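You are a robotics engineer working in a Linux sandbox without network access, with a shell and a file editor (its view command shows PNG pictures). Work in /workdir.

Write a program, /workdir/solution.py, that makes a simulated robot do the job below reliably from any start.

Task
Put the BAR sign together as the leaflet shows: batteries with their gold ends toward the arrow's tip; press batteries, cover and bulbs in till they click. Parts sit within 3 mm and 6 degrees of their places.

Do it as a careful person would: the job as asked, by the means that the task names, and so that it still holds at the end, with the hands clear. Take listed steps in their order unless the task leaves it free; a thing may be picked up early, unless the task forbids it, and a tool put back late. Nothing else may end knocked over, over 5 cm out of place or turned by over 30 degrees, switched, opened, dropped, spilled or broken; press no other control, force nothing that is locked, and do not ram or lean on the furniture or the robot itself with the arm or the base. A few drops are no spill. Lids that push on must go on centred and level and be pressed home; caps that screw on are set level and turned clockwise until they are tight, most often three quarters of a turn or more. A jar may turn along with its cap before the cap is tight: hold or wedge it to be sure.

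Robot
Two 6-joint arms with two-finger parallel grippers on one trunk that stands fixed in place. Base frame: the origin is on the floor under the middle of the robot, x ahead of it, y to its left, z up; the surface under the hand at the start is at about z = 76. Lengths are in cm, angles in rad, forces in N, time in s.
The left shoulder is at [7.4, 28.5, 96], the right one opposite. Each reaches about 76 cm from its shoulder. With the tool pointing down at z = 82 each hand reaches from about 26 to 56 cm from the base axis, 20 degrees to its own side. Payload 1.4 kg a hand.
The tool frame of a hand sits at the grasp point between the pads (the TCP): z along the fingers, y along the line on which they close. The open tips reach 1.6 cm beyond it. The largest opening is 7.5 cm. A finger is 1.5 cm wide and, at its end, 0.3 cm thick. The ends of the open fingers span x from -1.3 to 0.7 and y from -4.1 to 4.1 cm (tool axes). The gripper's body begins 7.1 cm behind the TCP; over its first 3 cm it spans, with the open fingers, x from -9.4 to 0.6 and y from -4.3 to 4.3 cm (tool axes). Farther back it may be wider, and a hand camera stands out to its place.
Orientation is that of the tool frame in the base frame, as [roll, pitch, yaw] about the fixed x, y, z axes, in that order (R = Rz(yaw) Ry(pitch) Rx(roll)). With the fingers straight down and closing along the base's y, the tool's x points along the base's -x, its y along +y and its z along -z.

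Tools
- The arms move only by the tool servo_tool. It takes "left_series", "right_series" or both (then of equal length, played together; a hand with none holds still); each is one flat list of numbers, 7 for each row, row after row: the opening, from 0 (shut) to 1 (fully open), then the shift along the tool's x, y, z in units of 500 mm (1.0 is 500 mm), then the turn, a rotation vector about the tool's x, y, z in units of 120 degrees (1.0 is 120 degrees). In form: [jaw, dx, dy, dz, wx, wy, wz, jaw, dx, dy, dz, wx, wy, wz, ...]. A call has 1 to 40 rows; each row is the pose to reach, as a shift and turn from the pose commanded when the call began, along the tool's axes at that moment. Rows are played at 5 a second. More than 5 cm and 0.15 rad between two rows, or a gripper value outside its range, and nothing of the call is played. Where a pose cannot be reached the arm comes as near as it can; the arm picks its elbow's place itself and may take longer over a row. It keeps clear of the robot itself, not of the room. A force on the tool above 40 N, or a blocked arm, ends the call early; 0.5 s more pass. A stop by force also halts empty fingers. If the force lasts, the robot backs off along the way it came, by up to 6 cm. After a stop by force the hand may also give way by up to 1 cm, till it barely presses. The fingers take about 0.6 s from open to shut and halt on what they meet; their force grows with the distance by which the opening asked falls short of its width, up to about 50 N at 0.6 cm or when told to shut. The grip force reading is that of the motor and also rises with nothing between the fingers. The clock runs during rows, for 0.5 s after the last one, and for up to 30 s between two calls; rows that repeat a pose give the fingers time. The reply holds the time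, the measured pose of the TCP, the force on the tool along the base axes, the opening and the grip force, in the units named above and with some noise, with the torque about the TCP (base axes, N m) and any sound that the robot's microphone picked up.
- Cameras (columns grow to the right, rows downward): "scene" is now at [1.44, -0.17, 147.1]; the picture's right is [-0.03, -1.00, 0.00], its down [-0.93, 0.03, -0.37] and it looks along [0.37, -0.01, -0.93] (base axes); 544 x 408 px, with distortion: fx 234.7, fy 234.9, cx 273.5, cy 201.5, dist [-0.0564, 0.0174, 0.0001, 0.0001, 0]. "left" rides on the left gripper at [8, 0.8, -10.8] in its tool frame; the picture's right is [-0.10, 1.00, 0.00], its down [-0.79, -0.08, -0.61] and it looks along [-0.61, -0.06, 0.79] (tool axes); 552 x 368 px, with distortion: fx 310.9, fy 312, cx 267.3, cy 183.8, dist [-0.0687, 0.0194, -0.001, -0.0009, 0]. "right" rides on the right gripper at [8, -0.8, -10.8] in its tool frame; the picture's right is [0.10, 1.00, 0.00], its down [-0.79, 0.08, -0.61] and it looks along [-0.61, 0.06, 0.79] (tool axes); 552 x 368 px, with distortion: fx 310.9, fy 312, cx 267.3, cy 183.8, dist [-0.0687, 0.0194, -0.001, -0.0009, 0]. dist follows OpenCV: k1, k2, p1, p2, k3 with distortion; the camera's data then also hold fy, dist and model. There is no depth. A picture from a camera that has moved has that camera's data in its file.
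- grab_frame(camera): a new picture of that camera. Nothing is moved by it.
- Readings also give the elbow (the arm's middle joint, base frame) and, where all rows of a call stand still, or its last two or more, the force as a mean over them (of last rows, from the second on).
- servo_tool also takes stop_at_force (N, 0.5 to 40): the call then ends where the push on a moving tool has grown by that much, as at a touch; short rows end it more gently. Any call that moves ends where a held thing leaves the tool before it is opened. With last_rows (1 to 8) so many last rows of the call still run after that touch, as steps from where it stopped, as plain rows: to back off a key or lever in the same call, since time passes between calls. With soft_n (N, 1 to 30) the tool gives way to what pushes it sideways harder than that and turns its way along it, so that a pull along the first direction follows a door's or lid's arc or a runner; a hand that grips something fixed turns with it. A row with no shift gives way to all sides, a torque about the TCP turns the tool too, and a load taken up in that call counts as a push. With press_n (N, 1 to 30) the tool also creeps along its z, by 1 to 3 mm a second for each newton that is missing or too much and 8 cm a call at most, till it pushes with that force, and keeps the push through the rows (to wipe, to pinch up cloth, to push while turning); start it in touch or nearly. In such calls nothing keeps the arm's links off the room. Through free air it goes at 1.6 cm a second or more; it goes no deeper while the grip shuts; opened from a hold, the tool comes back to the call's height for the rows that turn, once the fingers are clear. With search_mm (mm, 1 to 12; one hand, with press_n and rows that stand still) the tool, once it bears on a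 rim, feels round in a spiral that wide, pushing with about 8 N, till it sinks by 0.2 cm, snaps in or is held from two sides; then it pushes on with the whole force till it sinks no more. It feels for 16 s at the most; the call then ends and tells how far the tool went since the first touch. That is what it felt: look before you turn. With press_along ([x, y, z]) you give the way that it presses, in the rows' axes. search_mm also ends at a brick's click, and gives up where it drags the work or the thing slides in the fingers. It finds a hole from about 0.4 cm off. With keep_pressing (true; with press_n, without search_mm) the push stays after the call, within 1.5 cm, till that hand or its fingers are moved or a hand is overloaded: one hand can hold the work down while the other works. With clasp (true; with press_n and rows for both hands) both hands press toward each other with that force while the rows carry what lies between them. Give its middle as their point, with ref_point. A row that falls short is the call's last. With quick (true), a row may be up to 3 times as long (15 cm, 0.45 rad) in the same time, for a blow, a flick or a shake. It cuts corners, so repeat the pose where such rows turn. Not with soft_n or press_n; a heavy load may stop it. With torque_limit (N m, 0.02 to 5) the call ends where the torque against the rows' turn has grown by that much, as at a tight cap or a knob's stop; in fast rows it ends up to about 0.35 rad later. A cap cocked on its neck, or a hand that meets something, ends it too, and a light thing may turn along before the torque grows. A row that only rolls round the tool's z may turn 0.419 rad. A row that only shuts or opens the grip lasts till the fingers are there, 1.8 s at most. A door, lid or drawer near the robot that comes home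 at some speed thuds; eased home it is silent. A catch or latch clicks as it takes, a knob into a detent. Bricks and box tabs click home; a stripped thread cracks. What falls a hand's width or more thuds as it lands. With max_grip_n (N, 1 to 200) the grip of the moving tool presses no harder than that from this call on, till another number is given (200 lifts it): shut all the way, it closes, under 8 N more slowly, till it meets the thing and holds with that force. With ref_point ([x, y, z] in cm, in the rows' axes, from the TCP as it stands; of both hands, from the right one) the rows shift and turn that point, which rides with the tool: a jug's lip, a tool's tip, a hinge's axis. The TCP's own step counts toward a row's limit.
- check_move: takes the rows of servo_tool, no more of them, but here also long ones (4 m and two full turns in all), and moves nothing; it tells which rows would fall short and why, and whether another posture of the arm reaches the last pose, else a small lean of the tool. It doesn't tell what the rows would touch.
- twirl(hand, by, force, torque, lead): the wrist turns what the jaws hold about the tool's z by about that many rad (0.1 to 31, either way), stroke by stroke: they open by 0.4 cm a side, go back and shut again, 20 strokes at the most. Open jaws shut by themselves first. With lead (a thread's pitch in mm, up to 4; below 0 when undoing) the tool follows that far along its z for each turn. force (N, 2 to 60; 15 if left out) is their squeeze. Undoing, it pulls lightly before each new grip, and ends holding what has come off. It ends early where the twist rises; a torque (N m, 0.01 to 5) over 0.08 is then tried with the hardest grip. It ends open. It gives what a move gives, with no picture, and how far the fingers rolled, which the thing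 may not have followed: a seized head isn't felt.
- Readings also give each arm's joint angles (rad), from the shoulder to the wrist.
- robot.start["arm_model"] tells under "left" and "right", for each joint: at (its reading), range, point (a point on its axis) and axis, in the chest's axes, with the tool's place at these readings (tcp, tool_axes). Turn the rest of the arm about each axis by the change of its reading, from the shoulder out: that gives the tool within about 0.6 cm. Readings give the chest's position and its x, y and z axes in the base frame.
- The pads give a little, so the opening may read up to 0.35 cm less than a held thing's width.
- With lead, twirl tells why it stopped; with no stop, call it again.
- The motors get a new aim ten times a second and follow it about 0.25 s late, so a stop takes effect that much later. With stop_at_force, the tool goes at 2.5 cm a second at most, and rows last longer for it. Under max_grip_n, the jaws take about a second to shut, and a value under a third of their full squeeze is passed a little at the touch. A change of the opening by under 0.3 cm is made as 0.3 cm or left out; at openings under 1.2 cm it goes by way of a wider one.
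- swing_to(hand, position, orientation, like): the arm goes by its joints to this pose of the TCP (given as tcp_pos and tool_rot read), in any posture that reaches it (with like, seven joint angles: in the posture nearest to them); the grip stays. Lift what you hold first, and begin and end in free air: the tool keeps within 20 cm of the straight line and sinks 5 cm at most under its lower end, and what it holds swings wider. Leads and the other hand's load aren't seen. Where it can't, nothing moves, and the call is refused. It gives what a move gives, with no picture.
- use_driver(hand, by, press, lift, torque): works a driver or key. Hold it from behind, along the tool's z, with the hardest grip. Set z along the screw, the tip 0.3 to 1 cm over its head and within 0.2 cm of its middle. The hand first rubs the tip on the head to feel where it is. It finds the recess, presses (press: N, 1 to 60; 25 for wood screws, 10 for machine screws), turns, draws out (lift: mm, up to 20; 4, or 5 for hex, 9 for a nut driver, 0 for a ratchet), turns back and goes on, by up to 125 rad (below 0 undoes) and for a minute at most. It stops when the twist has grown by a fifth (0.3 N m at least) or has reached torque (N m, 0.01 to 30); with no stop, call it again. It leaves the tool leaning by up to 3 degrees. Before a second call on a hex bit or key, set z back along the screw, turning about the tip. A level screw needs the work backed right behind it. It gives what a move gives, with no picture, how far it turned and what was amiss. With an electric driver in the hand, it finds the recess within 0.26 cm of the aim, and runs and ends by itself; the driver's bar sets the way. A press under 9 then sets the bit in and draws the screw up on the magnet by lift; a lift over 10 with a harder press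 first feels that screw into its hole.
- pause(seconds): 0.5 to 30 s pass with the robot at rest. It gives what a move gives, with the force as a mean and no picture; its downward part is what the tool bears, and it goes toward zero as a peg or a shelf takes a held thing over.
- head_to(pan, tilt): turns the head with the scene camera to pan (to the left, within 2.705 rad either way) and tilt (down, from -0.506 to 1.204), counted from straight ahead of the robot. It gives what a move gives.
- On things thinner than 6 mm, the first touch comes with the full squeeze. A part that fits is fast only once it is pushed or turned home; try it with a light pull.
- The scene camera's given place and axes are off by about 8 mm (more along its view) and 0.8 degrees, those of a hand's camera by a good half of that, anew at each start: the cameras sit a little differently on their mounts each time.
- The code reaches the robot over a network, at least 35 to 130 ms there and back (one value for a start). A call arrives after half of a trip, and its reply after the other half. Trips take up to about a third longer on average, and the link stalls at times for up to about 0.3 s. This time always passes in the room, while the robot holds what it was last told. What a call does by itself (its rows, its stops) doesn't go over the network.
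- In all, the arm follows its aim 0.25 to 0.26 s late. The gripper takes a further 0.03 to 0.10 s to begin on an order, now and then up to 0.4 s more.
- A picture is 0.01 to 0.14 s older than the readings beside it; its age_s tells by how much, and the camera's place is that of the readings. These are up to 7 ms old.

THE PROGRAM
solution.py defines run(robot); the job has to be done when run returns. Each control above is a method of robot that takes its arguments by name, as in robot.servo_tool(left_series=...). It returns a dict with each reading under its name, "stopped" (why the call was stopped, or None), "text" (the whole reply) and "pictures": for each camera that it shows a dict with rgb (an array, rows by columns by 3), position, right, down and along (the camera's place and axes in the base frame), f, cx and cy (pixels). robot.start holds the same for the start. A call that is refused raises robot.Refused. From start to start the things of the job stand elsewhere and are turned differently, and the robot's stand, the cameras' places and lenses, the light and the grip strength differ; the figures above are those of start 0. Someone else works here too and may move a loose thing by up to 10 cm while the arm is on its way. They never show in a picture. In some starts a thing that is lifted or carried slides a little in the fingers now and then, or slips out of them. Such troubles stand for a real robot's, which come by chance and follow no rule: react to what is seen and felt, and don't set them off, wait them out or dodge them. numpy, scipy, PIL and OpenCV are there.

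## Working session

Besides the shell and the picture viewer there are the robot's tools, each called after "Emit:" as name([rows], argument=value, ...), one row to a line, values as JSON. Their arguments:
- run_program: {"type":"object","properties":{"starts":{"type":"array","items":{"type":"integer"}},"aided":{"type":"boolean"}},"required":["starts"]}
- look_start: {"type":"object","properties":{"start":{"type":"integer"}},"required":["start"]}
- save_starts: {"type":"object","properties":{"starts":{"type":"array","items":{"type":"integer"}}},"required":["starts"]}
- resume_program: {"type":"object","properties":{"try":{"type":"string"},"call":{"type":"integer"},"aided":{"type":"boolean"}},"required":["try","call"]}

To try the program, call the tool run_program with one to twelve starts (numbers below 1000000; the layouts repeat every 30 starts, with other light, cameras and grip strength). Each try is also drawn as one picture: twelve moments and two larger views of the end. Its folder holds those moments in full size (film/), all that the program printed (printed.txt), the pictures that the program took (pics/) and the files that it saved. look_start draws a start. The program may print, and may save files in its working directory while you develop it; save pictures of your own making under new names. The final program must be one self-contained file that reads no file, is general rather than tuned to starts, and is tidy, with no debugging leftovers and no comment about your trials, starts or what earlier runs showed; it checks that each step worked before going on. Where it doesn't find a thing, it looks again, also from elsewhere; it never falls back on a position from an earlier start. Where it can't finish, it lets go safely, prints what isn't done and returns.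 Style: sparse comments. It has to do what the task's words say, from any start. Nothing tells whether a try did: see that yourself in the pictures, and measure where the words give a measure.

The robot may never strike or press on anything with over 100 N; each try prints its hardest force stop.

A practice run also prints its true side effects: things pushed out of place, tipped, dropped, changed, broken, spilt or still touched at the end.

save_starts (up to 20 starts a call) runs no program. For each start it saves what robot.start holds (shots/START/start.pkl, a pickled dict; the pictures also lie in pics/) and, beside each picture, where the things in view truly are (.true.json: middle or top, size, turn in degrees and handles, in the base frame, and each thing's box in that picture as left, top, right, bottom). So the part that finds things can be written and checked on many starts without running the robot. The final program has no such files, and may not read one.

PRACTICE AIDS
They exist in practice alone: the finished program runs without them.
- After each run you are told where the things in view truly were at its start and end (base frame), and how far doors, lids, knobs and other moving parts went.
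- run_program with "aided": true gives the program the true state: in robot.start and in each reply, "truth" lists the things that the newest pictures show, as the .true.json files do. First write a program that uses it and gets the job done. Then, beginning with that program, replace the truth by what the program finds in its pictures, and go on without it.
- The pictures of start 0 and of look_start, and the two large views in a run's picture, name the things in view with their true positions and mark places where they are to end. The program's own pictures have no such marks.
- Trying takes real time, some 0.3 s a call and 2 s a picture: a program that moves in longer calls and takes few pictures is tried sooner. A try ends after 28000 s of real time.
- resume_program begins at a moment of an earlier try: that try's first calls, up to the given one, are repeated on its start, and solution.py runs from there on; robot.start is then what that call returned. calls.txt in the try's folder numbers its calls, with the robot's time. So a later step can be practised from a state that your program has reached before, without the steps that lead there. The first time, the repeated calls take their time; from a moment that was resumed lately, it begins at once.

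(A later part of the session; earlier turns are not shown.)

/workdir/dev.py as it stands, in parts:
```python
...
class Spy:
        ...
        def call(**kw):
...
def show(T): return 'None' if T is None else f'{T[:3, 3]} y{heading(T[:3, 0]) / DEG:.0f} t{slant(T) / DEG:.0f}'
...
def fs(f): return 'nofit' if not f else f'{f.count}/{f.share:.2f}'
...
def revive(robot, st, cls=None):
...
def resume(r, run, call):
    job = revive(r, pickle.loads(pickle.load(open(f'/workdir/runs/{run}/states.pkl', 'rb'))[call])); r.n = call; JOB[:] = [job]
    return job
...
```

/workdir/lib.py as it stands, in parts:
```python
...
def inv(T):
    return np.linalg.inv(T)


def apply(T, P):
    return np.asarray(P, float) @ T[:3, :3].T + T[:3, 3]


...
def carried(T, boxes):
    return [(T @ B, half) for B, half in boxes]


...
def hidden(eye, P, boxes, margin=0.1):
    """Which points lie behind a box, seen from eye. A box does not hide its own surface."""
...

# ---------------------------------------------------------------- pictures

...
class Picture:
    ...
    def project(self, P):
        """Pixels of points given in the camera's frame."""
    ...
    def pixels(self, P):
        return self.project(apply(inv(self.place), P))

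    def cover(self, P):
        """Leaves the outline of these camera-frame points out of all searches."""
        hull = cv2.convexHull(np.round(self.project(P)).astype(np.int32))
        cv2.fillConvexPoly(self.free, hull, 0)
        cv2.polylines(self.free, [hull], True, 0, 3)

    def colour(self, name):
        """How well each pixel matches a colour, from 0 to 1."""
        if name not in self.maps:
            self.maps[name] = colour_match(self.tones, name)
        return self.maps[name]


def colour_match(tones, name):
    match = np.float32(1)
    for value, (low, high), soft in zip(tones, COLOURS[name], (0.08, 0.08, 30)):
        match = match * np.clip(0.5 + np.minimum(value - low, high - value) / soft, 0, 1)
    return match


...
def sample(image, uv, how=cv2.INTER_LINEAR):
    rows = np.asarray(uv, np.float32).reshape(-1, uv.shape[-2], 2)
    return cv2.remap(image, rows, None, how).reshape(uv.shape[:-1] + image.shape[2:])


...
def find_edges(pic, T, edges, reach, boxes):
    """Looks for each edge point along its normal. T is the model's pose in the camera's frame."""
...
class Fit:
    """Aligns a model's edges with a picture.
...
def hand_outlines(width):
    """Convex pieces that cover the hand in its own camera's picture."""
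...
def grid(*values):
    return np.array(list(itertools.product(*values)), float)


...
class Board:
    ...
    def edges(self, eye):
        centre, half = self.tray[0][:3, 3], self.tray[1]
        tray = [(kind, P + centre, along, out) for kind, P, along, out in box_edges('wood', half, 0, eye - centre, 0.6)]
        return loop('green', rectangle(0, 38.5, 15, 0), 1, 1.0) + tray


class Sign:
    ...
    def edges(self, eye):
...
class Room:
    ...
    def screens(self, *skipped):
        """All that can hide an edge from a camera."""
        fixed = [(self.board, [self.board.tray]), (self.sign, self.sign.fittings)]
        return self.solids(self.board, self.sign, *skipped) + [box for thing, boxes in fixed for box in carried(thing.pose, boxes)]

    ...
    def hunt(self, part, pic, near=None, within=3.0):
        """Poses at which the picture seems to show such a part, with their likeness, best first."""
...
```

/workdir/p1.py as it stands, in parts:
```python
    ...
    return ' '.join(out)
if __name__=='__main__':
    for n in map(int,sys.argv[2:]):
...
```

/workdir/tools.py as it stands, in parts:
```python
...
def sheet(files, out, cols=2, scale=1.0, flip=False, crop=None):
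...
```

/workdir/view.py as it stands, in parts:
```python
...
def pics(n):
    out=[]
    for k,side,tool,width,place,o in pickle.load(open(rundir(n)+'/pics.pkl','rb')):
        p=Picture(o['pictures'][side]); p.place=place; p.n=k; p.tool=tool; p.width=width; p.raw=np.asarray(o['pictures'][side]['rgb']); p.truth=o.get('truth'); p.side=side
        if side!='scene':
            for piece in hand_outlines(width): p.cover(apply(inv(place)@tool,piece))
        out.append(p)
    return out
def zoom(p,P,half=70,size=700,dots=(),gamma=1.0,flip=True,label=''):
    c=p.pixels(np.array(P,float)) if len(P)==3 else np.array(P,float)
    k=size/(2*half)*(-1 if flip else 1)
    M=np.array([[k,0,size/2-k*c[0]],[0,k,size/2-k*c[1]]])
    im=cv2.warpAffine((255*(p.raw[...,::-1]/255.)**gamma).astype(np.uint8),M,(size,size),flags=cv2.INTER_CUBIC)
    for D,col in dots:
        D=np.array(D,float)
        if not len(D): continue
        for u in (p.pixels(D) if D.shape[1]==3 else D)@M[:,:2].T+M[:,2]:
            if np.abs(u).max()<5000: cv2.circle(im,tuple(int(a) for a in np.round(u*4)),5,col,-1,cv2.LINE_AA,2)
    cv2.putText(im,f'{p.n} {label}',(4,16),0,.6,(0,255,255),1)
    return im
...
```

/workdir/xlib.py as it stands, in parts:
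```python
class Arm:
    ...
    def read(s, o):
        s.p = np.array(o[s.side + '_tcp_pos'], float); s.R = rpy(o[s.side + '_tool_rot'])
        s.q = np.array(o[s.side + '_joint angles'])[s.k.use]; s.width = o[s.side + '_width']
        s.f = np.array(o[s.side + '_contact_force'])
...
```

```bash
cd /workdir && cut -c1-230 runs/017_start0/out.txt; echo; cut -c1-230 runs/017_start2/out.txt | grep -v bulb
```

```text
5 board [55.53 -6.84 77.2 ] y-89 t0 sign [55.74 13.95 77.2 ] y-89 t0
    battery [38.51 24.26 76.65] y-173 t3 T[38.9, 25.5, 77.4] y-179 t19
    battery [37.77 23.79 78.27] y-173 t11 T[38.9, 25.5, 77.4] y-179 t19
    cover [ 66.48 -43.55  78.47] y-86 t10 T[66.0, -41.2, 78.2] y9 t0
    tile B [ 55.67 -36.63  78.06] y-96 t1 T[55.3, -35.4, 78.2] y-96 t0
    tile A [ 55.06 -28.62  79.17] y108 t15 T[55.9, -28.0, 78.2] y111 t0
    tile R [ 62.47 -20.55  77.99] y-84 t2 T[62.1, -19.5, 78.2] y-81 t0
    white bulb [ 44.24 -34.9   80.77] y-89 t0 T[43.9, -33.5, 79.9] y-90 t0
    white bulb [ 44.38 -40.96  80.77] y-89 t0 T[43.9, -39.5, 79.9] y-90 t0
    white bulb [ 72.19 -19.34  77.25] y0 t76 T[49.7, -33.5, 79.9] y-90 t0
    yellow bulb [ 43.88 -22.68  80.77] y-89 t0 T[43.9, -21.5, 79.9] y-90 t0
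    yellow bulb [ 43.97 -28.59  80.77] y-89 t0 T[43.9, -27.5, 79.9] y-90 t0
    yellow bulb [ 49.76 -22.7   80.77] y-89 t0 T[49.7, -21.5, 79.9] y-90 t0
    yellow bulb [ 49.76 -40.6   80.77] y-89 t0 T[49.7, -39.5, 79.9] y-90 t0
    yellow bulb [ 51.67 -23.61  78.45] y131 t76 T[49.7, -21.5, 79.9] y-90 t0
17 calibrated left 6
30 calibrated right 6
30 ADVANCE battery [-13.27   1.49] t 61 real 56
33  spot battery 47/0.69 [36.8  24.53 79.75] y179 t8 T[38.9, 25.5, 77.4] y-179 t19
35  spot battery nofit  T[38.9, 25.5, 77.4] y-179 t19
37  spot battery 60/0.88 [34.57 17.35 76.69] y136 t1 T[38.9, 25.5, 77.4] y-179 t19
37  plan battery (np.float64(4.0), 'left', 'tilt', '16', 'open', np.float64(3.0300000000000002))
39  spot battery 63/0.93 [38.53 24.08 77.3 ] y-179 t19 T[38.9, 25.5, 77.4] y-179 t19
41  spot battery 65/0.96 [38.56 24.12 77.27] y-179 t19 T[38.9, 25.5, 77.4] y-179 t19
45   held 23/0.92 d[-0.24 -0.04 -0.16] [-0.  -1.2 -0.3] w1.29 at [-0.11 -0.04  1.26]
47   obs [-0.12 -0.22  3.96] [-0.1  0.4 -0.3] sign 128/0.96 held 25/1.00 d[-0.01 -0.01  0.03] [0.  0.2 0.3] w1.29 T[57.2, 28.3, 84.0] y-90 t3
49   obs [-0.18 -0.16  1.12] [0.4 0.5 0.5] sign 137/0.96 held 25/1.00 d[-0.04 -0.01  0.05] [-0.  -0.3 -0.2] w1.29 T[57.3, 28.3, 81.2] y-90 t3
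51   obs [-0.   -0.03  0.58] [-0.4 -0.1 -0.5] sign 128/0.94 held 19/1.00 d[ 0.02 -0.   -0.01] [0.  0.5 0.3] w1.29 T[57.4, 28.2, 80.7] y-90 t4
    52 servo l 5  [57.25 28.28 81.23] F [1.8 0.1 5.6] w 1.29  snap
53   pressed True
57 ADVANCE battery [-13.27  -1.49] t 98 real 105
57  plan battery (np.float64(4.3), 'left', 'tilt', '9', 'open', np.float64(3.0300000000000002))
59  spot battery 63/0.93 [34.64 17.45 76.6 ] y137 t1 T[34.9, 18.8, 76.7] y135 t0
64   held 26/1.00 d[-0.11 -0.02 -0.1 ] [ 0.  -0.9  0. ] w1.29 at [-0.01 -0.02  1.33]
67   obs [-0.1   0.07  4.07] [0.1 0.1 0.1] sign 130/0.98 held 26/0.96 d[ 0.   -0.01  0.01] [0.  0.1 0. ] w1.29 T[54.6, 28.4, 84.1] y-90 t0
69   obs [-0.04  0.08  1.72] [-0.  -0.2  0.1] sign 133/0.99 held 27/1.00 d[-0.01  0.    0.01] [ 0.  -0.1  0.1] w1.29 T[54.6, 28.3, 81.7] y-90 t1
71   obs [ 0.18 -0.07  0.78] [-0.6 -0.  -0.1] sign 132/0.98 held 19/0.90 d[ 0.11  0.   -0.14] [0.  0.6 0.1] w1.29 T[54.4, 28.2, 80.7] y-90 t1
    73 servo l 5  [54.26 28.33 81.02] F [ 1.9 -0.7 12.8] w 1.29  snap
74   pressed True
78 ADVANCE cover [-13.27   0.  ] t 132 real 159
81  spot cover 74/0.90 [ 66.48 -42.2   78.17] y10 t1 T[66.0, -41.2, 78.2] y9 t0
83  spot tile B 131/0.97 [ 55.72 -36.61  78.14] y-95 t0 T[55.3, -35.4, 78.2] y-96 t0
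85  spot tile A 97/0.93 [ 56.19 -29.26  78.14] y112 t1 T[55.9, -28.0, 78.2] y111 t0
85  plan cover (np.float64(7.9), 'right', 'tilt', '36', 'open', np.float64(7.5))
87  spot cover 82/1.00 [ 66.44 -42.24  77.99] y10 t0 T[66.0, -41.2, 78.2] y9 t0
92   held 50/0.98 d[-0.11 -0.01 -0.19] [ 0.2  0.5 -0.4] w5.8 at [ 0.38 -0.01  1.29]
92  set down
94   held 48/0.92 d[-0.01  0.01  0.  ] [-0.1 -0.1 -0. ] w5.8 at [ 0.37 -0.    1.29]
99  spot cover 59/0.72 [35.94  8.98 77.31] y178 t8 T[34.6, 10.3, 77.0] y0 t0
99 ADVANCE cover [-13.27   0.  ] t 171 real 200
99  plan cover (np.float64(1.4), 'left', 'tilt', '3', 'open', np.float64(7.5))
102  spot cover 56/0.68 [34.64  8.9  77.07] y0 t2 T[34.6, 10.3, 77.0] y0 t0
104  spot cover 58/0.71 [34.97  8.86 76.91] y1 t10 T[34.6, 10.3, 77.0] y0 t0
106  spot cover 54/0.66 [34.76  8.84 76.9 ] y179 t10 T[34.6, 10.3, 77.0] y0 t0
108  spot cover 53/0.65 [34.9   8.84 77.07] y-179 t1 T[34.6, 10.3, 77.0] y0 t0
112   held 44/0.75 d[0.35 0.23 0.62] [  0.1 -23.2   0.1] w5.82 at [0.45 0.23 1.82]
114   obs [-0.37  0.03  4.57] [-21.1   0.2   0.4] sign 107/1.00 held 45/0.80 d[ 0.19 -0.18 -0.86] [-0.  21.4 -0.2] w5.8 T[56.1, 28.7, 84.5] y91 t20
116   obs [-0.01  0.01  1.42] [2.2 0.7 0.1] sign 91/0.93 held 41/0.73 d[-0.08 -0.07  0.18] [-0.4 -2.  -0.2] w5.8 T[56.0, 28.3, 81.5] y90 t2
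118   obs [-0.48 -0.05  1.04] [-14.1  -0.3  -0.2] sign 106/0.99 held 36/0.71 d[-0.41  0.03 -0.3 ] [ 0.4 14.2  0.2] w5.8 T[56.0, 28.4, 80.8] y90 t0
    120 servo l 5  [55.84 29.22 81.19] F [ 8.  -0.1 15.5] w 5.8  snap
121   pressed True
125 ADVANCE tile B [-5.8  0. ] t 214 real 258
128  spot tile R 120/0.94 [ 62.11 -20.66  78.25] y-81 t1 T[62.1, -19.5, 78.2] y-81 t0
128  plan tile B (np.float64(8.3), 'right', 'tilt', '10', 'open', np.float64(6.0))
130  spot tile B 127/0.97 [ 55.68 -36.66  78.13] y-96 t0 T[55.3, -35.4, 78.2] y-96 t0
134   held 114/0.99 d[ 0.06 -0.02 -0.11] [ 0.1  0.6 -0.1] w4.31 at [ 0.3  -0.02  1.29]
134  set down
136   held 112/0.97 d[-0.  0.  0.] [-0.2 -0.2 -0.1] w4.31 at [ 0.3  -0.02  1.29]
141  spot tile B 138/0.99 [34.43  8.83 77.2 ] y-67 t1 T[34.7, 10.2, 77.0] y-68 t0
141 ADVANCE tile B [-5.8  0. ] t 248 real 293
141  plan tile B (np.float64(2.3), 'left', 'tilt', '15', 'open', np.float64(6.0))
144  spot tile B 137/0.99 [34.33  8.76 77.01] y-67 t1 T[34.7, 10.2, 77.0] y-68 t0
148   held 112/0.97 d[-0.12 -0.02 -0.11] [ 0.  -0.7 -0.2] w4.28 at [ 0.14 -0.02  1.68]
150   obs [-0.06  0.18  3.37] [-0.1 -0.  -0.1] sign 257/0.97 held 114/0.99 d[ 0.01 -0.   -0.01] [ 0.1  0.1 -0. ] w4.28 T[56.2, 20.9, 83.4] y-90 t0
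152   obs [-0.19 -0.16  0.82] [0.2 0.3 0.1] sign 233/0.96 held 113/0.98 d[-0.   -0.    0.01] [ 0.  -0.1  0. ] w4.28 T[55.9, 21.1, 80.8] y-90 t0
154   obs [-0.02 -0.03  0.04] [0.2 0.1 0. ] sign 235/0.91 held 110/0.97 d[ 0.02  0.   -0.01] [-0.3  0.1  0.1] w4.28 T[56.0, 20.9, 80.1] y-90 t0
158 ADVANCE tile A [-0.41  0.  ] t 278 real 326
158  plan tile A (np.float64(9.2), 'right', 'tilt', '10', 'open', np.float64(6.0))
161  spot tile A 104/1.00 [ 56.15 -29.23  78.18] y112 t1 T[55.9, -28.0, 78.2] y111 t0
166   held 80/1.00 d[-0.01 -0.01  0.05] [ 0.3  0.1 -0. ] w4.31 at [ 0.24 -0.01  1.41]
166  set down
168   held 80/1.00 d[ 0.01  0.   -0.01] [-0.3  0.1 -0.1] w4.31 at [ 0.25 -0.01  1.4 ]
173  spot tile A 104/1.00 [34.51 -7.2  77.18] y-135 t1 T[34.4, -5.6, 77.0] y-136 t0
173 ADVANCE tile A [-0.41  0.  ] t 307 real 356
173  plan tile A (np.float64(3.0), 'left', 'tilt', '26', 'open', np.float64(7.0))
176  spot tile A 104/1.00 [34.43 -7.04 77.04] y-135 t1 T[34.4, -5.6, 77.0] y-136 t0
180   held 82/1.00 d[-0.02 -0.04 -0.05] [0.8 0.  0.3] w5.29 at [ 0.48 -0.04  1.64]
182   obs [-0.09 -0.18  3.27] [0.9 0.4 0. ] sign 175/0.89 held 82/1.00 d[-0.01  0.    0.02] [ 0.1 -0.1  0.1] w5.29 T[55.8, 15.6, 83.3] y-89 t1
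184   obs [ 0.05 -0.03  0.99] [ 0.2  0.  -0.4] sign 179/0.82 held 66/0.99 d[ 0.03 -0.   -0.03] [-0.   0.1 -0. ] w5.29 T[56.0, 15.4, 81.0] y-89 t0
186   obs [ 0.06 -0.04 -0.03] [-0.   0.3 -0.4] sign 192/0.79 held 61/1.00 d[-0.06 -0.01  0.07] [0.5 0.3 0.3] w5.29 T[56.0, 15.5, 80.0] y-89 t0
190 ADVANCE tile R [4.99 0.  ] t 341 real 396
190  plan tile R (np.float64(8.4), 'right', 'tilt', '45', 'open', np.float64(7.5))
193  spot tile R 123/0.97 [ 62.01 -20.53  77.98] y-81 t1 T[62.1, -19.5, 78.2] y-81 t0
198   held 73/0.72 d[-0.34 -0.11  0.32] [ 1.4 -0.3  0.7] w4.28 at [ 0.03 -0.11  2.67]
200   obs [0.22 0.07 3.17] [-0.5 -0.2 -0.6] sign 234/0.86 held 78/0.76 d[-0.12  0.02  0.17] [ 0.6 -0.6  0.4] w4.28 T[56.2, 9.9, 83.2] y-90 t0
202   obs [-0.04  0.24  0.49] [-0.1 -0.3 -0.9] sign 190/0.73 held 69/0.67 d[-0.28  0.01  0.34] [ 0.9 -0.6  0.9] w4.28 T[56.0, 10.1, 80.6] y-89 t0
Traceback (most recent call last):
  File "solution.py", line 1567, in run
    try: main(spy)
         ~~~~^^^^^
  File "solution.py", line 1576, in main
    for name, seat in SEATS: job.install(name, seat)
                             ~~~~~~~~~~~^^^^^^^^^^^^
  File "solution.py", line 1466, in install
    if self.advance(name, seat):
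       ~~~~~~~~~~~~^^^^^^^^^^^^
  File "solution.py", line 1548, in advance
    s.say('ADVANCE', name, seat[:2, 3], 't', round(s.robot.t), 'real', round(time.time() - T0)); return super().advance(name, seat)
                                                                                                        ~~~~~~~~~~~~~~~^^^^^^^^^^^^
  File "solution.py", line 1461, in advance
    self.insert(seat, inv(self.sign.pose @ seat) @ tool @ self.grip)
    ~~~~~~~~~~~^^^^^^^^^^^^^^^^^^^^^^^^^^^^^^^^^^^^^^^^^^^^^^^^^^^^^
  File "solution.py", line 1435, in insert
    self.enter(seat @ twin)
    ~~~~~~~~~~^^^^^^^^^^^^^
  File "solution.py", line 1416, in enter
    place, offset = self.observe(seat)
                    ~~~~~~~~~~~~^^^^^^
  File "solution.py", line 1556, in observe
    place, off = super().observe(seat)
                 ~~~~~~~~~~~~~~~^^^^^^
  File "solution.py", line 1394, in observe
    raise Trouble('the sign is not where it was')
<run_path>.Trouble: the sign is not where it was

6 board [56.02 -7.82 77.2 ] y-90 t0 sign [56.49 12.97 77.2 ] y-90 t0
    battery [44.16 14.84 77.93] y-90 t3 T[43.7, 17.0, 77.9] y-90 t0
    battery [43.26 14.52 79.37] y-90 t31 T[43.7, 17.0, 77.9] y-90 t0
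    cover [ 71.66 -43.65  77.93] y-12 t22 T[69.8, -40.9, 78.2] y-80 t0
    tile B [ 57.48 -34.14  78.09] y-91 t2 T[56.7, -32.0, 78.2] y-90 t0
    tile A [ 62.98 -25.83  78.04] y62 t8 T[62.4, -23.8, 78.2] y58 t0
    tile R [ 58.46 -43.76  78.39] y-139 t5 T[57.9, -41.6, 78.2] y-141 t0
18 calibrated left 6
31 calibrated right 6
31 ADVANCE battery [-13.27   1.49] t 63 real 56
34  spot battery nofit  T[43.7, 17.0, 77.9] y-90 t0
36  spot battery 48/0.71 [42.69 17.01 80.91] y96 t11 T[43.7, 17.0, 77.9] y-90 t0
38  spot battery 14/0.82 [44.18 14.77 77.87] y-90 t2 T[43.7, 17.0, 77.9] y-90 t0
38  plan battery (np.float64(4.7), 'left', 'tilt', '1', 'open', np.float64(3.0300000000000002))
40  spot battery 46/0.79 [43.96 15.54 79.04] y-89 t10 T[43.7, 17.0, 77.9] y-90 t0
43  spot battery 53/0.78 [44.01 14.   78.94] y-90 t11 T[43.7, 17.0, 77.9] y-90 t0
45  spot battery 53/0.78 [44.09 14.17 78.87] y-90 t3 T[43.7, 17.0, 77.9] y-90 t0
Traceback (most recent call last):
  File "solution.py", line 1567, in run
    try: main(spy)
         ~~~~^^^^^
  File "solution.py", line 1576, in main
    for name, seat in SEATS: job.install(name, seat)
                             ~~~~~~~~~~~^^^^^^^^^^^^
  File "solution.py", line 1466, in install
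    if self.advance(name, seat):
       ~~~~~~~~~~~~^^^^^^^^^^^^
  File "solution.py", line 1548, in advance
    s.say('ADVANCE', name, seat[:2, 3], 't', round(s.robot.t), 'real', round(time.time() - T0)); return super().advance(name, seat)
                                                                                                        ~~~~~~~~~~~~~~~^^^^^^^^^^^^
  File "solution.py", line 1456, in advance
    self.take(part, *way[1:])
    ~~~~~~~~~^^^^^^^^^^^^^^^^
  File "solution.py", line 1331, in take
    raise Trouble(f'the {part.name} was missed')
<run_path>.Trouble: the battery was missed
```

```bash
cd /workdir && cat > v.py <<'E'
# usage: python3 v.py run call[:what[:half]] ...   (draws the state's model edges over the picture, as known at the NEXT picture)
import sys
exec(open('/workdir/lib.py').read()); exec(open('/workdir/dev.py').read())
from tools import sheet
def load(run):
    run=glob.glob(f'/workdir/runs/{run}*')[0] if '_' not in run else '/workdir/runs/'+run
    P={}
    for k,side,tool,width,place,o in pickle.load(open(run+'/pics.pkl','rb')): P[k]=(side,tool,width,place,o)
    return P,pickle.load(open(run+'/states.pkl','rb'))
def pic_of(P,k):
    side,tool,width,place,o=P[k]
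    p=Picture(o['pictures'][side]); p.place=place; p.n=k; p.tool=tool; p.width=width; p.raw=np.asarray(o['pictures'][side]['rgb']); p.truth=o.get('truth'); p.side=side
    if side!='scene':
        for piece in hand_outlines(width): p.cover(apply(inv(place)@tool,piece))
    return p
def job_of(S,k,cls=None):
    import types
    return revive(types.SimpleNamespace(),pickle.loads(S[k]),cls or Job)
def zoom(p,c,half=70,size=500,dots=(),gamma=1.0,label=''):
    c=p.pixels(np.array(c,float)) if len(c)==3 else np.array(c,float)
    k=size/(2*half)*(1 if p.side=='scene' else -1)
    M=np.array([[k,0,size/2-k*c[0]],[0,k,size/2-k*c[1]]])
    im=cv2.warpAffine((255*(p.raw[...,::-1]/255.)**gamma).astype(np.uint8),M,(size,size),flags=cv2.INTER_CUBIC)
    for D,col in dots:
        D=np.array(D,float)
        if not len(D): continue
        for u in (p.pixels(D) if D.shape[1]==3 else D)@M[:,:2].T+M[:,2]:
            if np.abs(u).max()<5000: cv2.circle(im,tuple(int(a) for a in np.round(u*4)),5,col,-1,cv2.LINE_AA,2)
    cv2.putText(im,f'{p.n} {label}',(4,16),0,.6,(0,255,255),1)
    return im
def edgedots(p,thing,T): return apply(T,np.vstack([e[1] for e in thing.edges((inv(T)@p.place)[:3,3])]))
def whole(p,gamma=1.0):
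    im=(255*(p.raw[...,::-1]/255.)**gamma).astype(np.uint8)
    im=np.ascontiguousarray(im if p.side=='scene' else im[::-1,::-1]); cv2.putText(im,f'{p.n}',(4,16),0,.6,(0,255,255),1); return im
if __name__=='__main__':
    P,S=load(sys.argv[1]); ims=[whole(pic_of(P,int(k)),.8) for k in sys.argv[2:]]
    ims=[cv2.resize(i,(552,368)) for i in ims]
    while len(ims)%3 and len(ims)>3: ims.append(ims[0]*0)
    cv2.imwrite('v/a.png',np.vstack([np.hstack(ims[i:i+3]) for i in range(0,len(ims),3)]))
E
cat tools.py | head -20; python3 v.py 017_start0 102 112 114 118 186 193 198 202 204
```

```text
import cv2, numpy as np, sys
def sheet(files, out, cols=2, scale=1.0, flip=False, crop=None):
    ims=[]
    for f in files:
        im=cv2.imread(f) if isinstance(f,str) else f
        if crop: im=im[crop[1]:crop[3],crop[0]:crop[2]]
        if flip: im=im[::-1,::-1]
        im=cv2.resize(im,None,fx=scale,fy=scale,interpolation=cv2.INTER_CUBIC)
        if isinstance(f,str): cv2.putText(im,f.split('/')[-1][:-4],(4,14),0,0.5,(0,255,255),1)
        ims.append(im)
    h=max(i.shape[0] for i in ims); w=max(i.shape[1] for i in ims)
    ims=[cv2.copyMakeBorder(i,0,h-i.shape[0],0,w-i.shape[1],0) for i in ims]
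    while len(ims)%cols: ims.append(np.zeros_like(ims[0]))
    cv2.imwrite(out,np.vstack([np.hstack(ims[i:i+cols]) for i in range(0,len(ims),cols)]))
```

View /workdir/v/a.png

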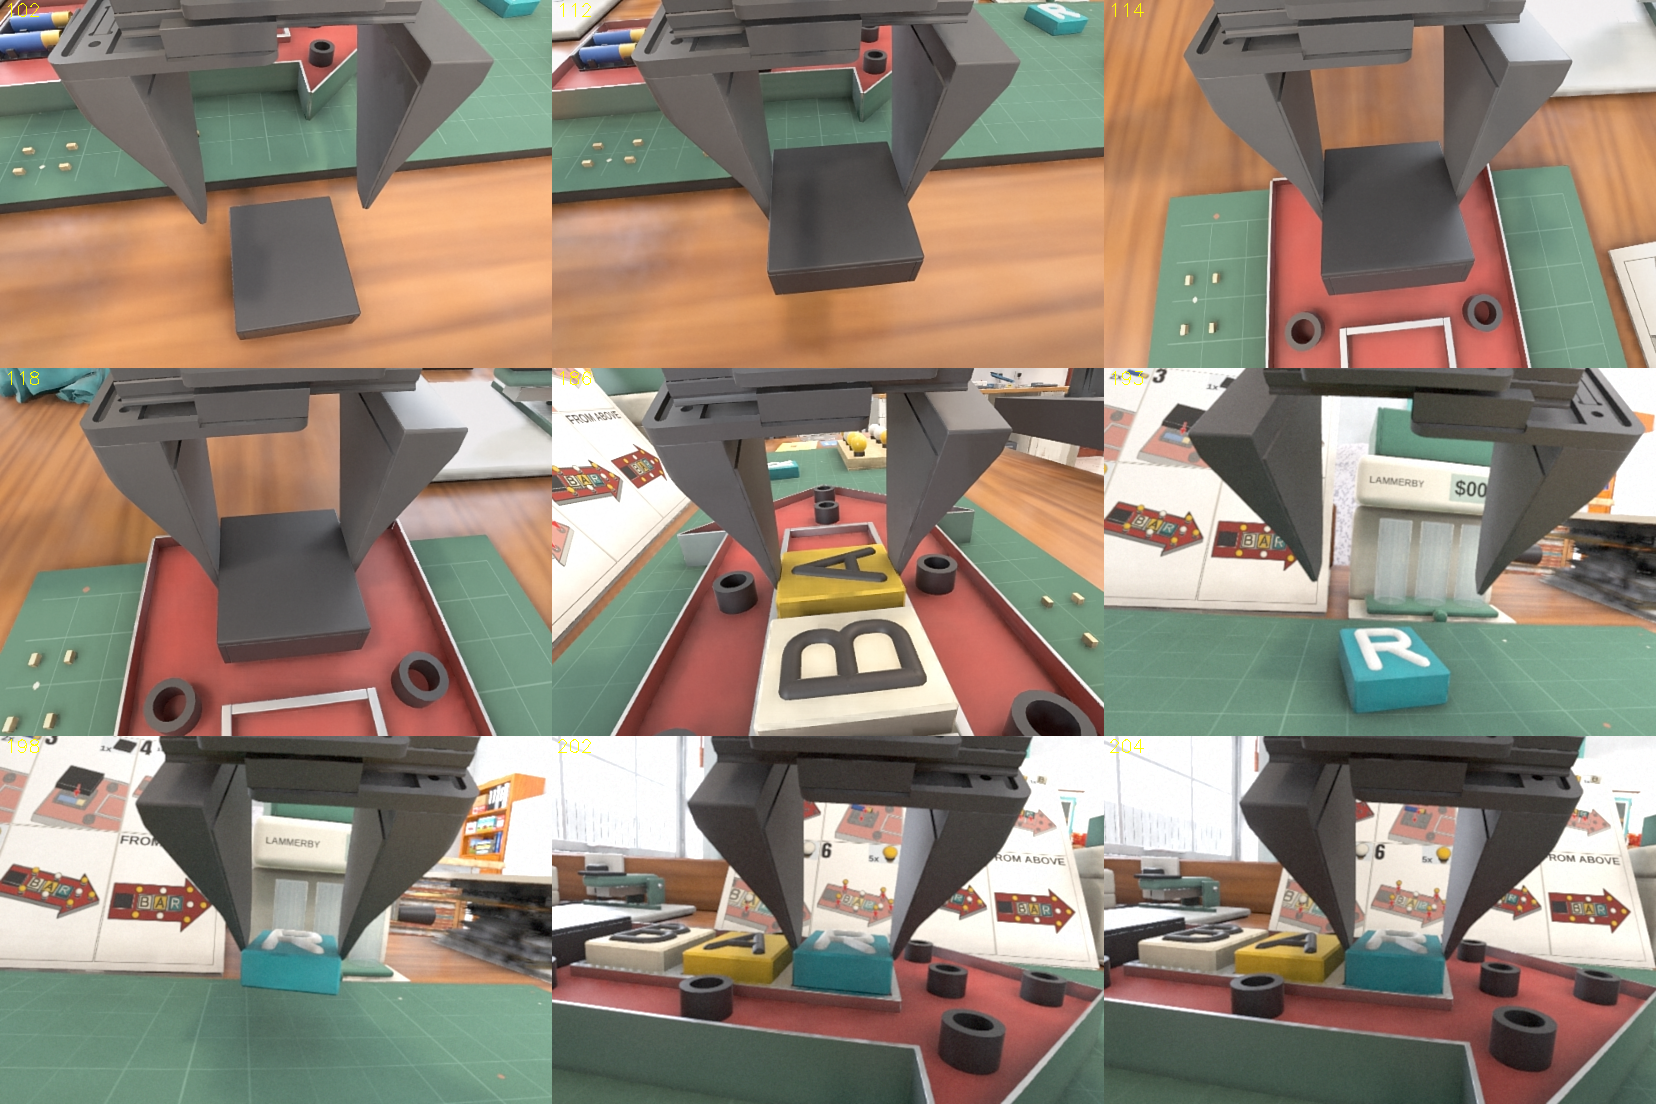

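```bash
cd /workdir && cat > t6.py <<'E'
from v import *
P,S=load('017_start0'); ims=[]
for k,nxt,idx in ((81,83,2),(87,92,2),(102,104,2),(114,116,2),(198,200,5),(202,204,5)):
    p=pic_of(P,k); j=job_of(S,nxt); part=j.parts[idx]
    T=part.pose if k not in (87,) else job_of(S,92).parts[2].pose
    ims.append(zoom(p,T[:3,3],half=45 if k==81 else 90,size=550,dots=[(edgedots(p,part,T),(0,255,0))],gamma=.6))
sheet(ims,'v/a.png',3)
E
python3 t6.py
```

```text
(no output)
```

View /workdir/v/a.png

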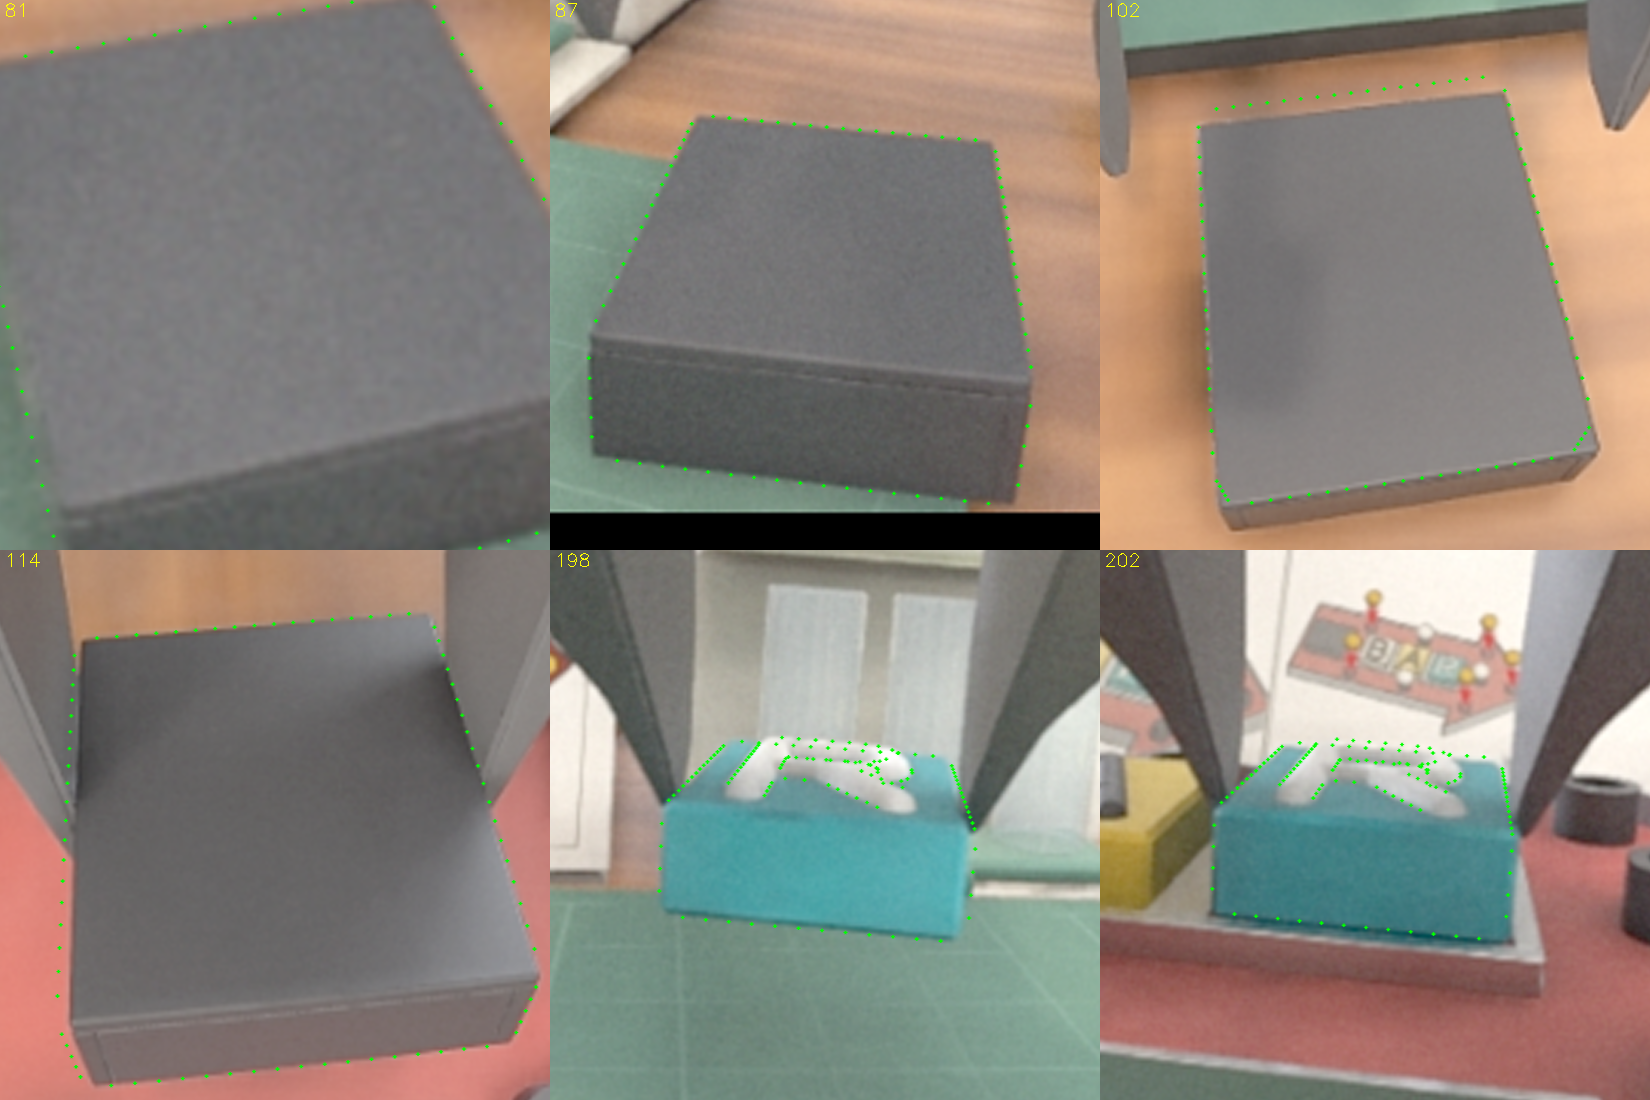

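```bash
cd /workdir && cat > t6.py <<'E'
from v import *
P,S=load('017_start0'); ims=[]
for k,nxt,idx in ((81,83,2),(87,92,2),(94,99,2),(99,102,2),(102,104,2),(112,114,2),(114,116,2),(118,125,2)):
    p=pic_of(P,k); j=job_of(S,nxt); part=j.parts[idx]; T=part.pose
    uv=p.pixels(apply(T,grid((-2,0,2),(-2,0,2),[1.04])))
    t=np.array([sample(x,uv) for x in p.tones]); print(k,t.min(1),t.max(1),'mat',(colour_match(p.tones,'green')>.5).mean().round(3), sample(p.rgb,uv).mean(0))
    ims.append(cv2.cvtColor((p.colour('black')*255).astype(np.uint8),cv2.COLOR_GRAY2BGR)[::-1,::-1])
sheet(ims,'v/a.png',4,.7)
E
python3 t6.py
```

```text
81 [-0.01  0.01 63.71] [ 0.02  0.04 73.61] mat 0.187 [74.38 74.18 76.58]
87 [-0.03  0.01 60.18] [ 0.01  0.04 64.48] mat 0.19 [67.22 67.3  68.9 ]
94 [-0.02 -0.04 42.07] [ 0.06  0.   60.46] mat 0.083 [57.77 54.6  54.03]
99 [-0.03 -0.02 62.88] [ 0.    0.03 68.22] mat 0.128 [67.93 67.08 67.65]
102 [-0.   -0.02 61.76] [ 0.02  0.02 83.31] mat 0.208 [80.41 77.18 77.14]
112 [ 0.   -0.02 51.02] [ 0.02 -0.01 66.69] mat 0.177 [60.49 57.59 56.66]
114 [-0.02  0.01 38.49] [ 0.01  0.04 61.85] mat 0.175 [56.7  55.24 55.93]
118 [-0.01 -0.   42.09] [ 0.03  0.04 66.36] mat 0.18 [61.95 59.74 60.57]
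```

```bash
cd /workdir && cat > t6.py <<'E'
from v import *
P,S=load('017_start0'); ims=[]
p=pic_of(P,102); j=job_of(S,102); part=j.parts[2]
print(show(part.pose))
for l,g in j.hunt(part,p,part.pose,1.5):
    print(round(l,2),show(g))
    for R in ([7,5,3,2,2],[14,10,7,5,3,2,2]):
        f=Fit(p,g,part.edges,part.spread,R,j.screens(part)); print('    ',fs(f),show(f.pose),round(f.swell,2),round(f.score))
T=job_of(S,104).parts[2].pose
C=inv(p.place)@T
Q,uv,n,o,seen=find_edges(p,C,part.edges(inv(C)[:3,3]),12,[])
ims.append(zoom(p,T[:3,3],half=90,size=750,dots=[(edgedots(p,part,T),(0,255,0)),(uv,(0,0,255))],gamma=.6))
ims.append(cv2.cvtColor((p.colour('black')*255).astype(np.uint8),cv2.COLOR_GRAY2BGR)[::-1,::-1])
sheet(ims,'v/a.png',2)
E
python3 t6.py
```

```text
[35.94  8.98 77.31] y178 t8
1.0 [34.35  8.83 77.08] y-90 t1
     49/0.60 [34.13  8.43 77.87] y-89 t1 0.32 7
     50/0.61 [34.13  8.43 77.87] y-89 t1 0.32 9
1.0 [34.35  8.83 77.08] y90 t1
     50/0.61 [34.13  8.43 77.87] y90 t1 0.32 9
     49/0.60 [34.13  8.43 77.87] y91 t1 0.31 7
0.99 [34.58  8.85 77.06] y0 t3
     56/0.68 [34.64  8.9  77.07] y0 t2 -0.06 29
     59/0.72 [34.68  8.94 76.86] y1 t11 -0.1 29
0.99 [34.58  8.85 77.06] y-180 t3
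     55/0.67 [34.65  8.9  77.07] y-180 t2 -0.06 27
     59/0.72 [34.68  8.94 76.86] y-179 t11 -0.1 29
0.92 [36.49  9.03 77.48] y4 t12
     45/0.55 [36.29  8.92 77.09] y0 t3 -0.2 3
     45/0.55 [36.29  8.92 77.09] y0 t3 -0.2 3
0.92 [36.49  9.03 77.48] y-176 t12
     45/0.55 [36.29  8.92 77.09] y-180 t3 -0.2 3
     44/0.54 [36.29  8.92 77.09] y-180 t3 -0.2 1
0.92 [36.8   8.87 77.02] y-87 t2
     26/0.32 [36.6   8.85 77.01] y-86 t5 0.02 -32
     31/0.38 [36.69  9.27 76.91] y-89 t0 -0.03 -21
0.92 [36.8   8.87 77.02] y93 t2
     26/0.32 [36.6   8.85 77.01] y94 t5 0.02 -32
     31/0.38 [36.69  9.27 76.91] y91 t0 -0.03 -21
```

View /workdir/v/a.png

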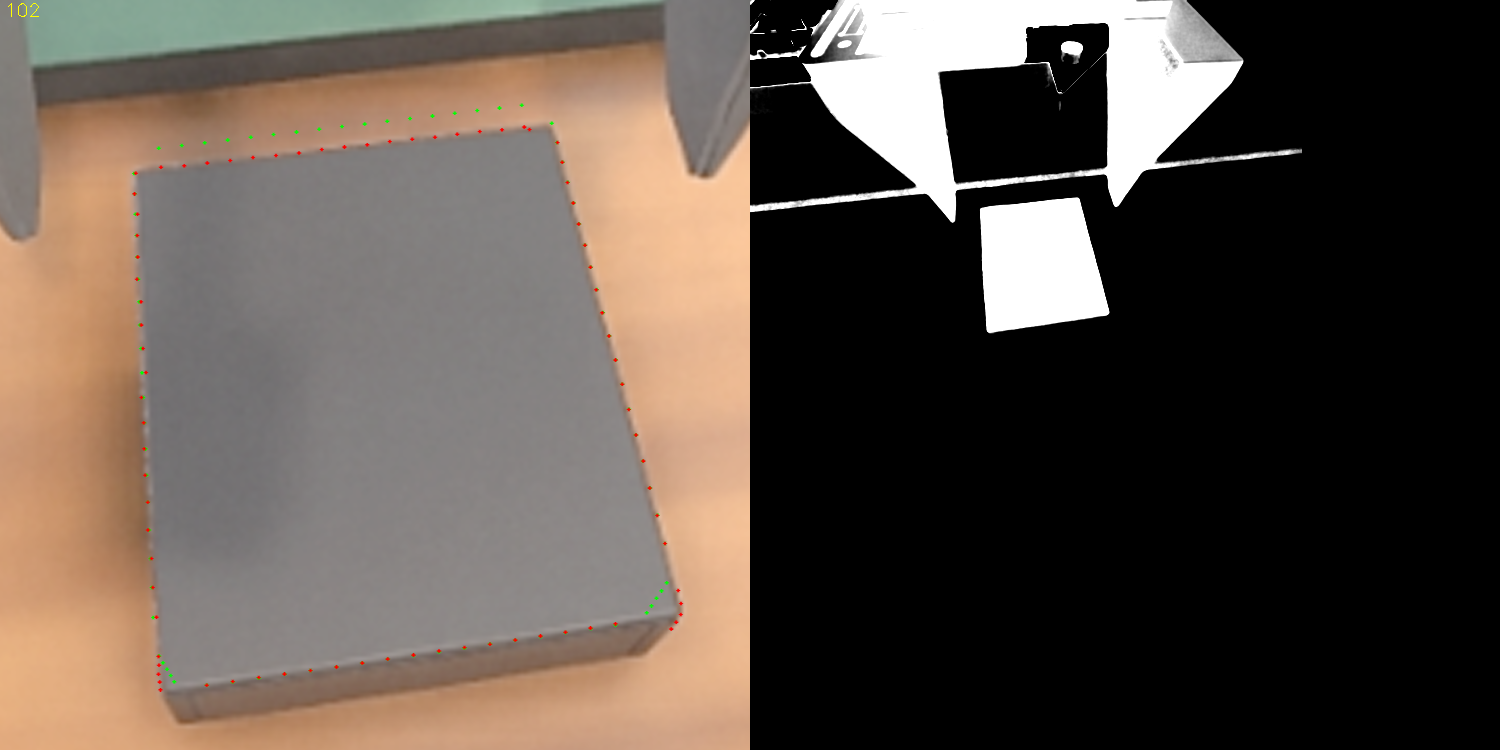

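```bash
cd /workdir && cat > t6.py <<'E'
from v import *
P,S=load('017_start0'); ims=[]
for k,pts in ((102,[(290,330),(320,326),(345,321),(300,345),(225,300),(232,290)]),(112,[(250,286),(300,280),(350,275),(290,340)]),(114,[(260,286),(300,282),(350,277)]),(118,[(260,286),(300,282),(350,277)])):
    p=pic_of(P,k)
    for x,y in pts: print(k,(x,y),p.tones[:,367-y,551-x],p.rgb[367-y,551-x])
E
python3 t6.py
```

```text
102 (290, 330) [ 0.32 -0.24 76.1 ] [84.1  56.55 42.58]
102 (320, 326) [ 0.33 -0.27 75.77] [83.74 55.66 40.13]
102 (345, 321) [ 0.29 -0.22 77.11] [85.21 59.45 45.99]
102 (300, 345) [  0.37  -0.34 160.39] [177.26 116.34  80.17]
102 (225, 300) [  0.48  -0.45 121.41] [134.18  77.27  45.57]
102 (232, 290) [ 0.3  -0.26 79.74] [88.12 60.82 44.51]
112 (250, 286) [ 0.23 -0.11 50.79] [53.84 39.19 34.18]
112 (300, 280) [ 0.19 -0.12 55.96] [59.32 45.88 39.65]
112 (350, 275) [ 0.19 -0.1  56.9 ] [60.31 46.54 41.25]
112 (290, 340) [  0.44  -0.45 153.18] [162.36  97.75  58.96]
114 (260, 286) [ 0.18  0.01 66.07] [78.01 61.12 60.74]
114 (300, 282) [ 0.18 -0.01 65.57] [77.42 60.71 59.21]
114 (350, 277) [ 0.14 -0.   63.67] [75.17 61.72 60.55]
118 (260, 286) [ 0.3  -0.02 55.12] [62.5  42.57 41.25]
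118 (300, 282) [ 0.32 -0.01 56.95] [64.58 42.95 41.72]
118 (350, 277) [ 0.31 -0.02 57.37] [65.05 43.69 42.04]
```

```bash
cd /workdir && cat > t6.py <<'E'
from v import *
P,S=load('017_start0'); ims=[]
for k in (204,186):
    p=pic_of(P,k); j=job_of(S,k); j.part.pose=j.arm.tool@j.grip
    f=Fit(p,j.sign.pose,j.sign.edges,[.02]*3+[.7]*3,[7,5,3,2],j.screens(),pivot=j.arm.tool); print(fs(f),f.motion,f.spread)
    C=inv(p.place)@f.pose; E=j.sign.edges(inv(C)[:3,3]); bx=carried(inv(f.pose),j.screens())
    Q,uv,n,o,seen=find_edges(p,C,E,2,bx)
    r=np.abs(((p.project(apply(C,Q))-uv)*n).sum(1))
    A=np.vstack([e[1] for e in E]); A=A[~hidden(inv(C)[:3,3],A,bx)]; A=A[apply(C,A)[:,2]>3]
    im=zoom(p,(276,184),half=276,size=1600,dots=[(apply(f.pose,A),(255,0,0)),(apply(f.pose,Q[r<.8]),(0,255,0)),(apply(f.pose,Q[r>=.8]),(0,255,255))],gamma=.7)
    ims.append(im[700:1340] if k==204 else im[560:1340])
cv2.imwrite('v/a.png',np.vstack(ims))
E
python3 t6.py
```

```text
177/0.70 [-0.   -0.    0.   -0.04 -0.05 -0.04] [0.   0.   0.   0.01 0.01 0.01]
191/0.79 [ 0.   -0.01  0.   -0.02  0.   -0.1 ] [0.   0.   0.   0.01 0.01 0.01]
```

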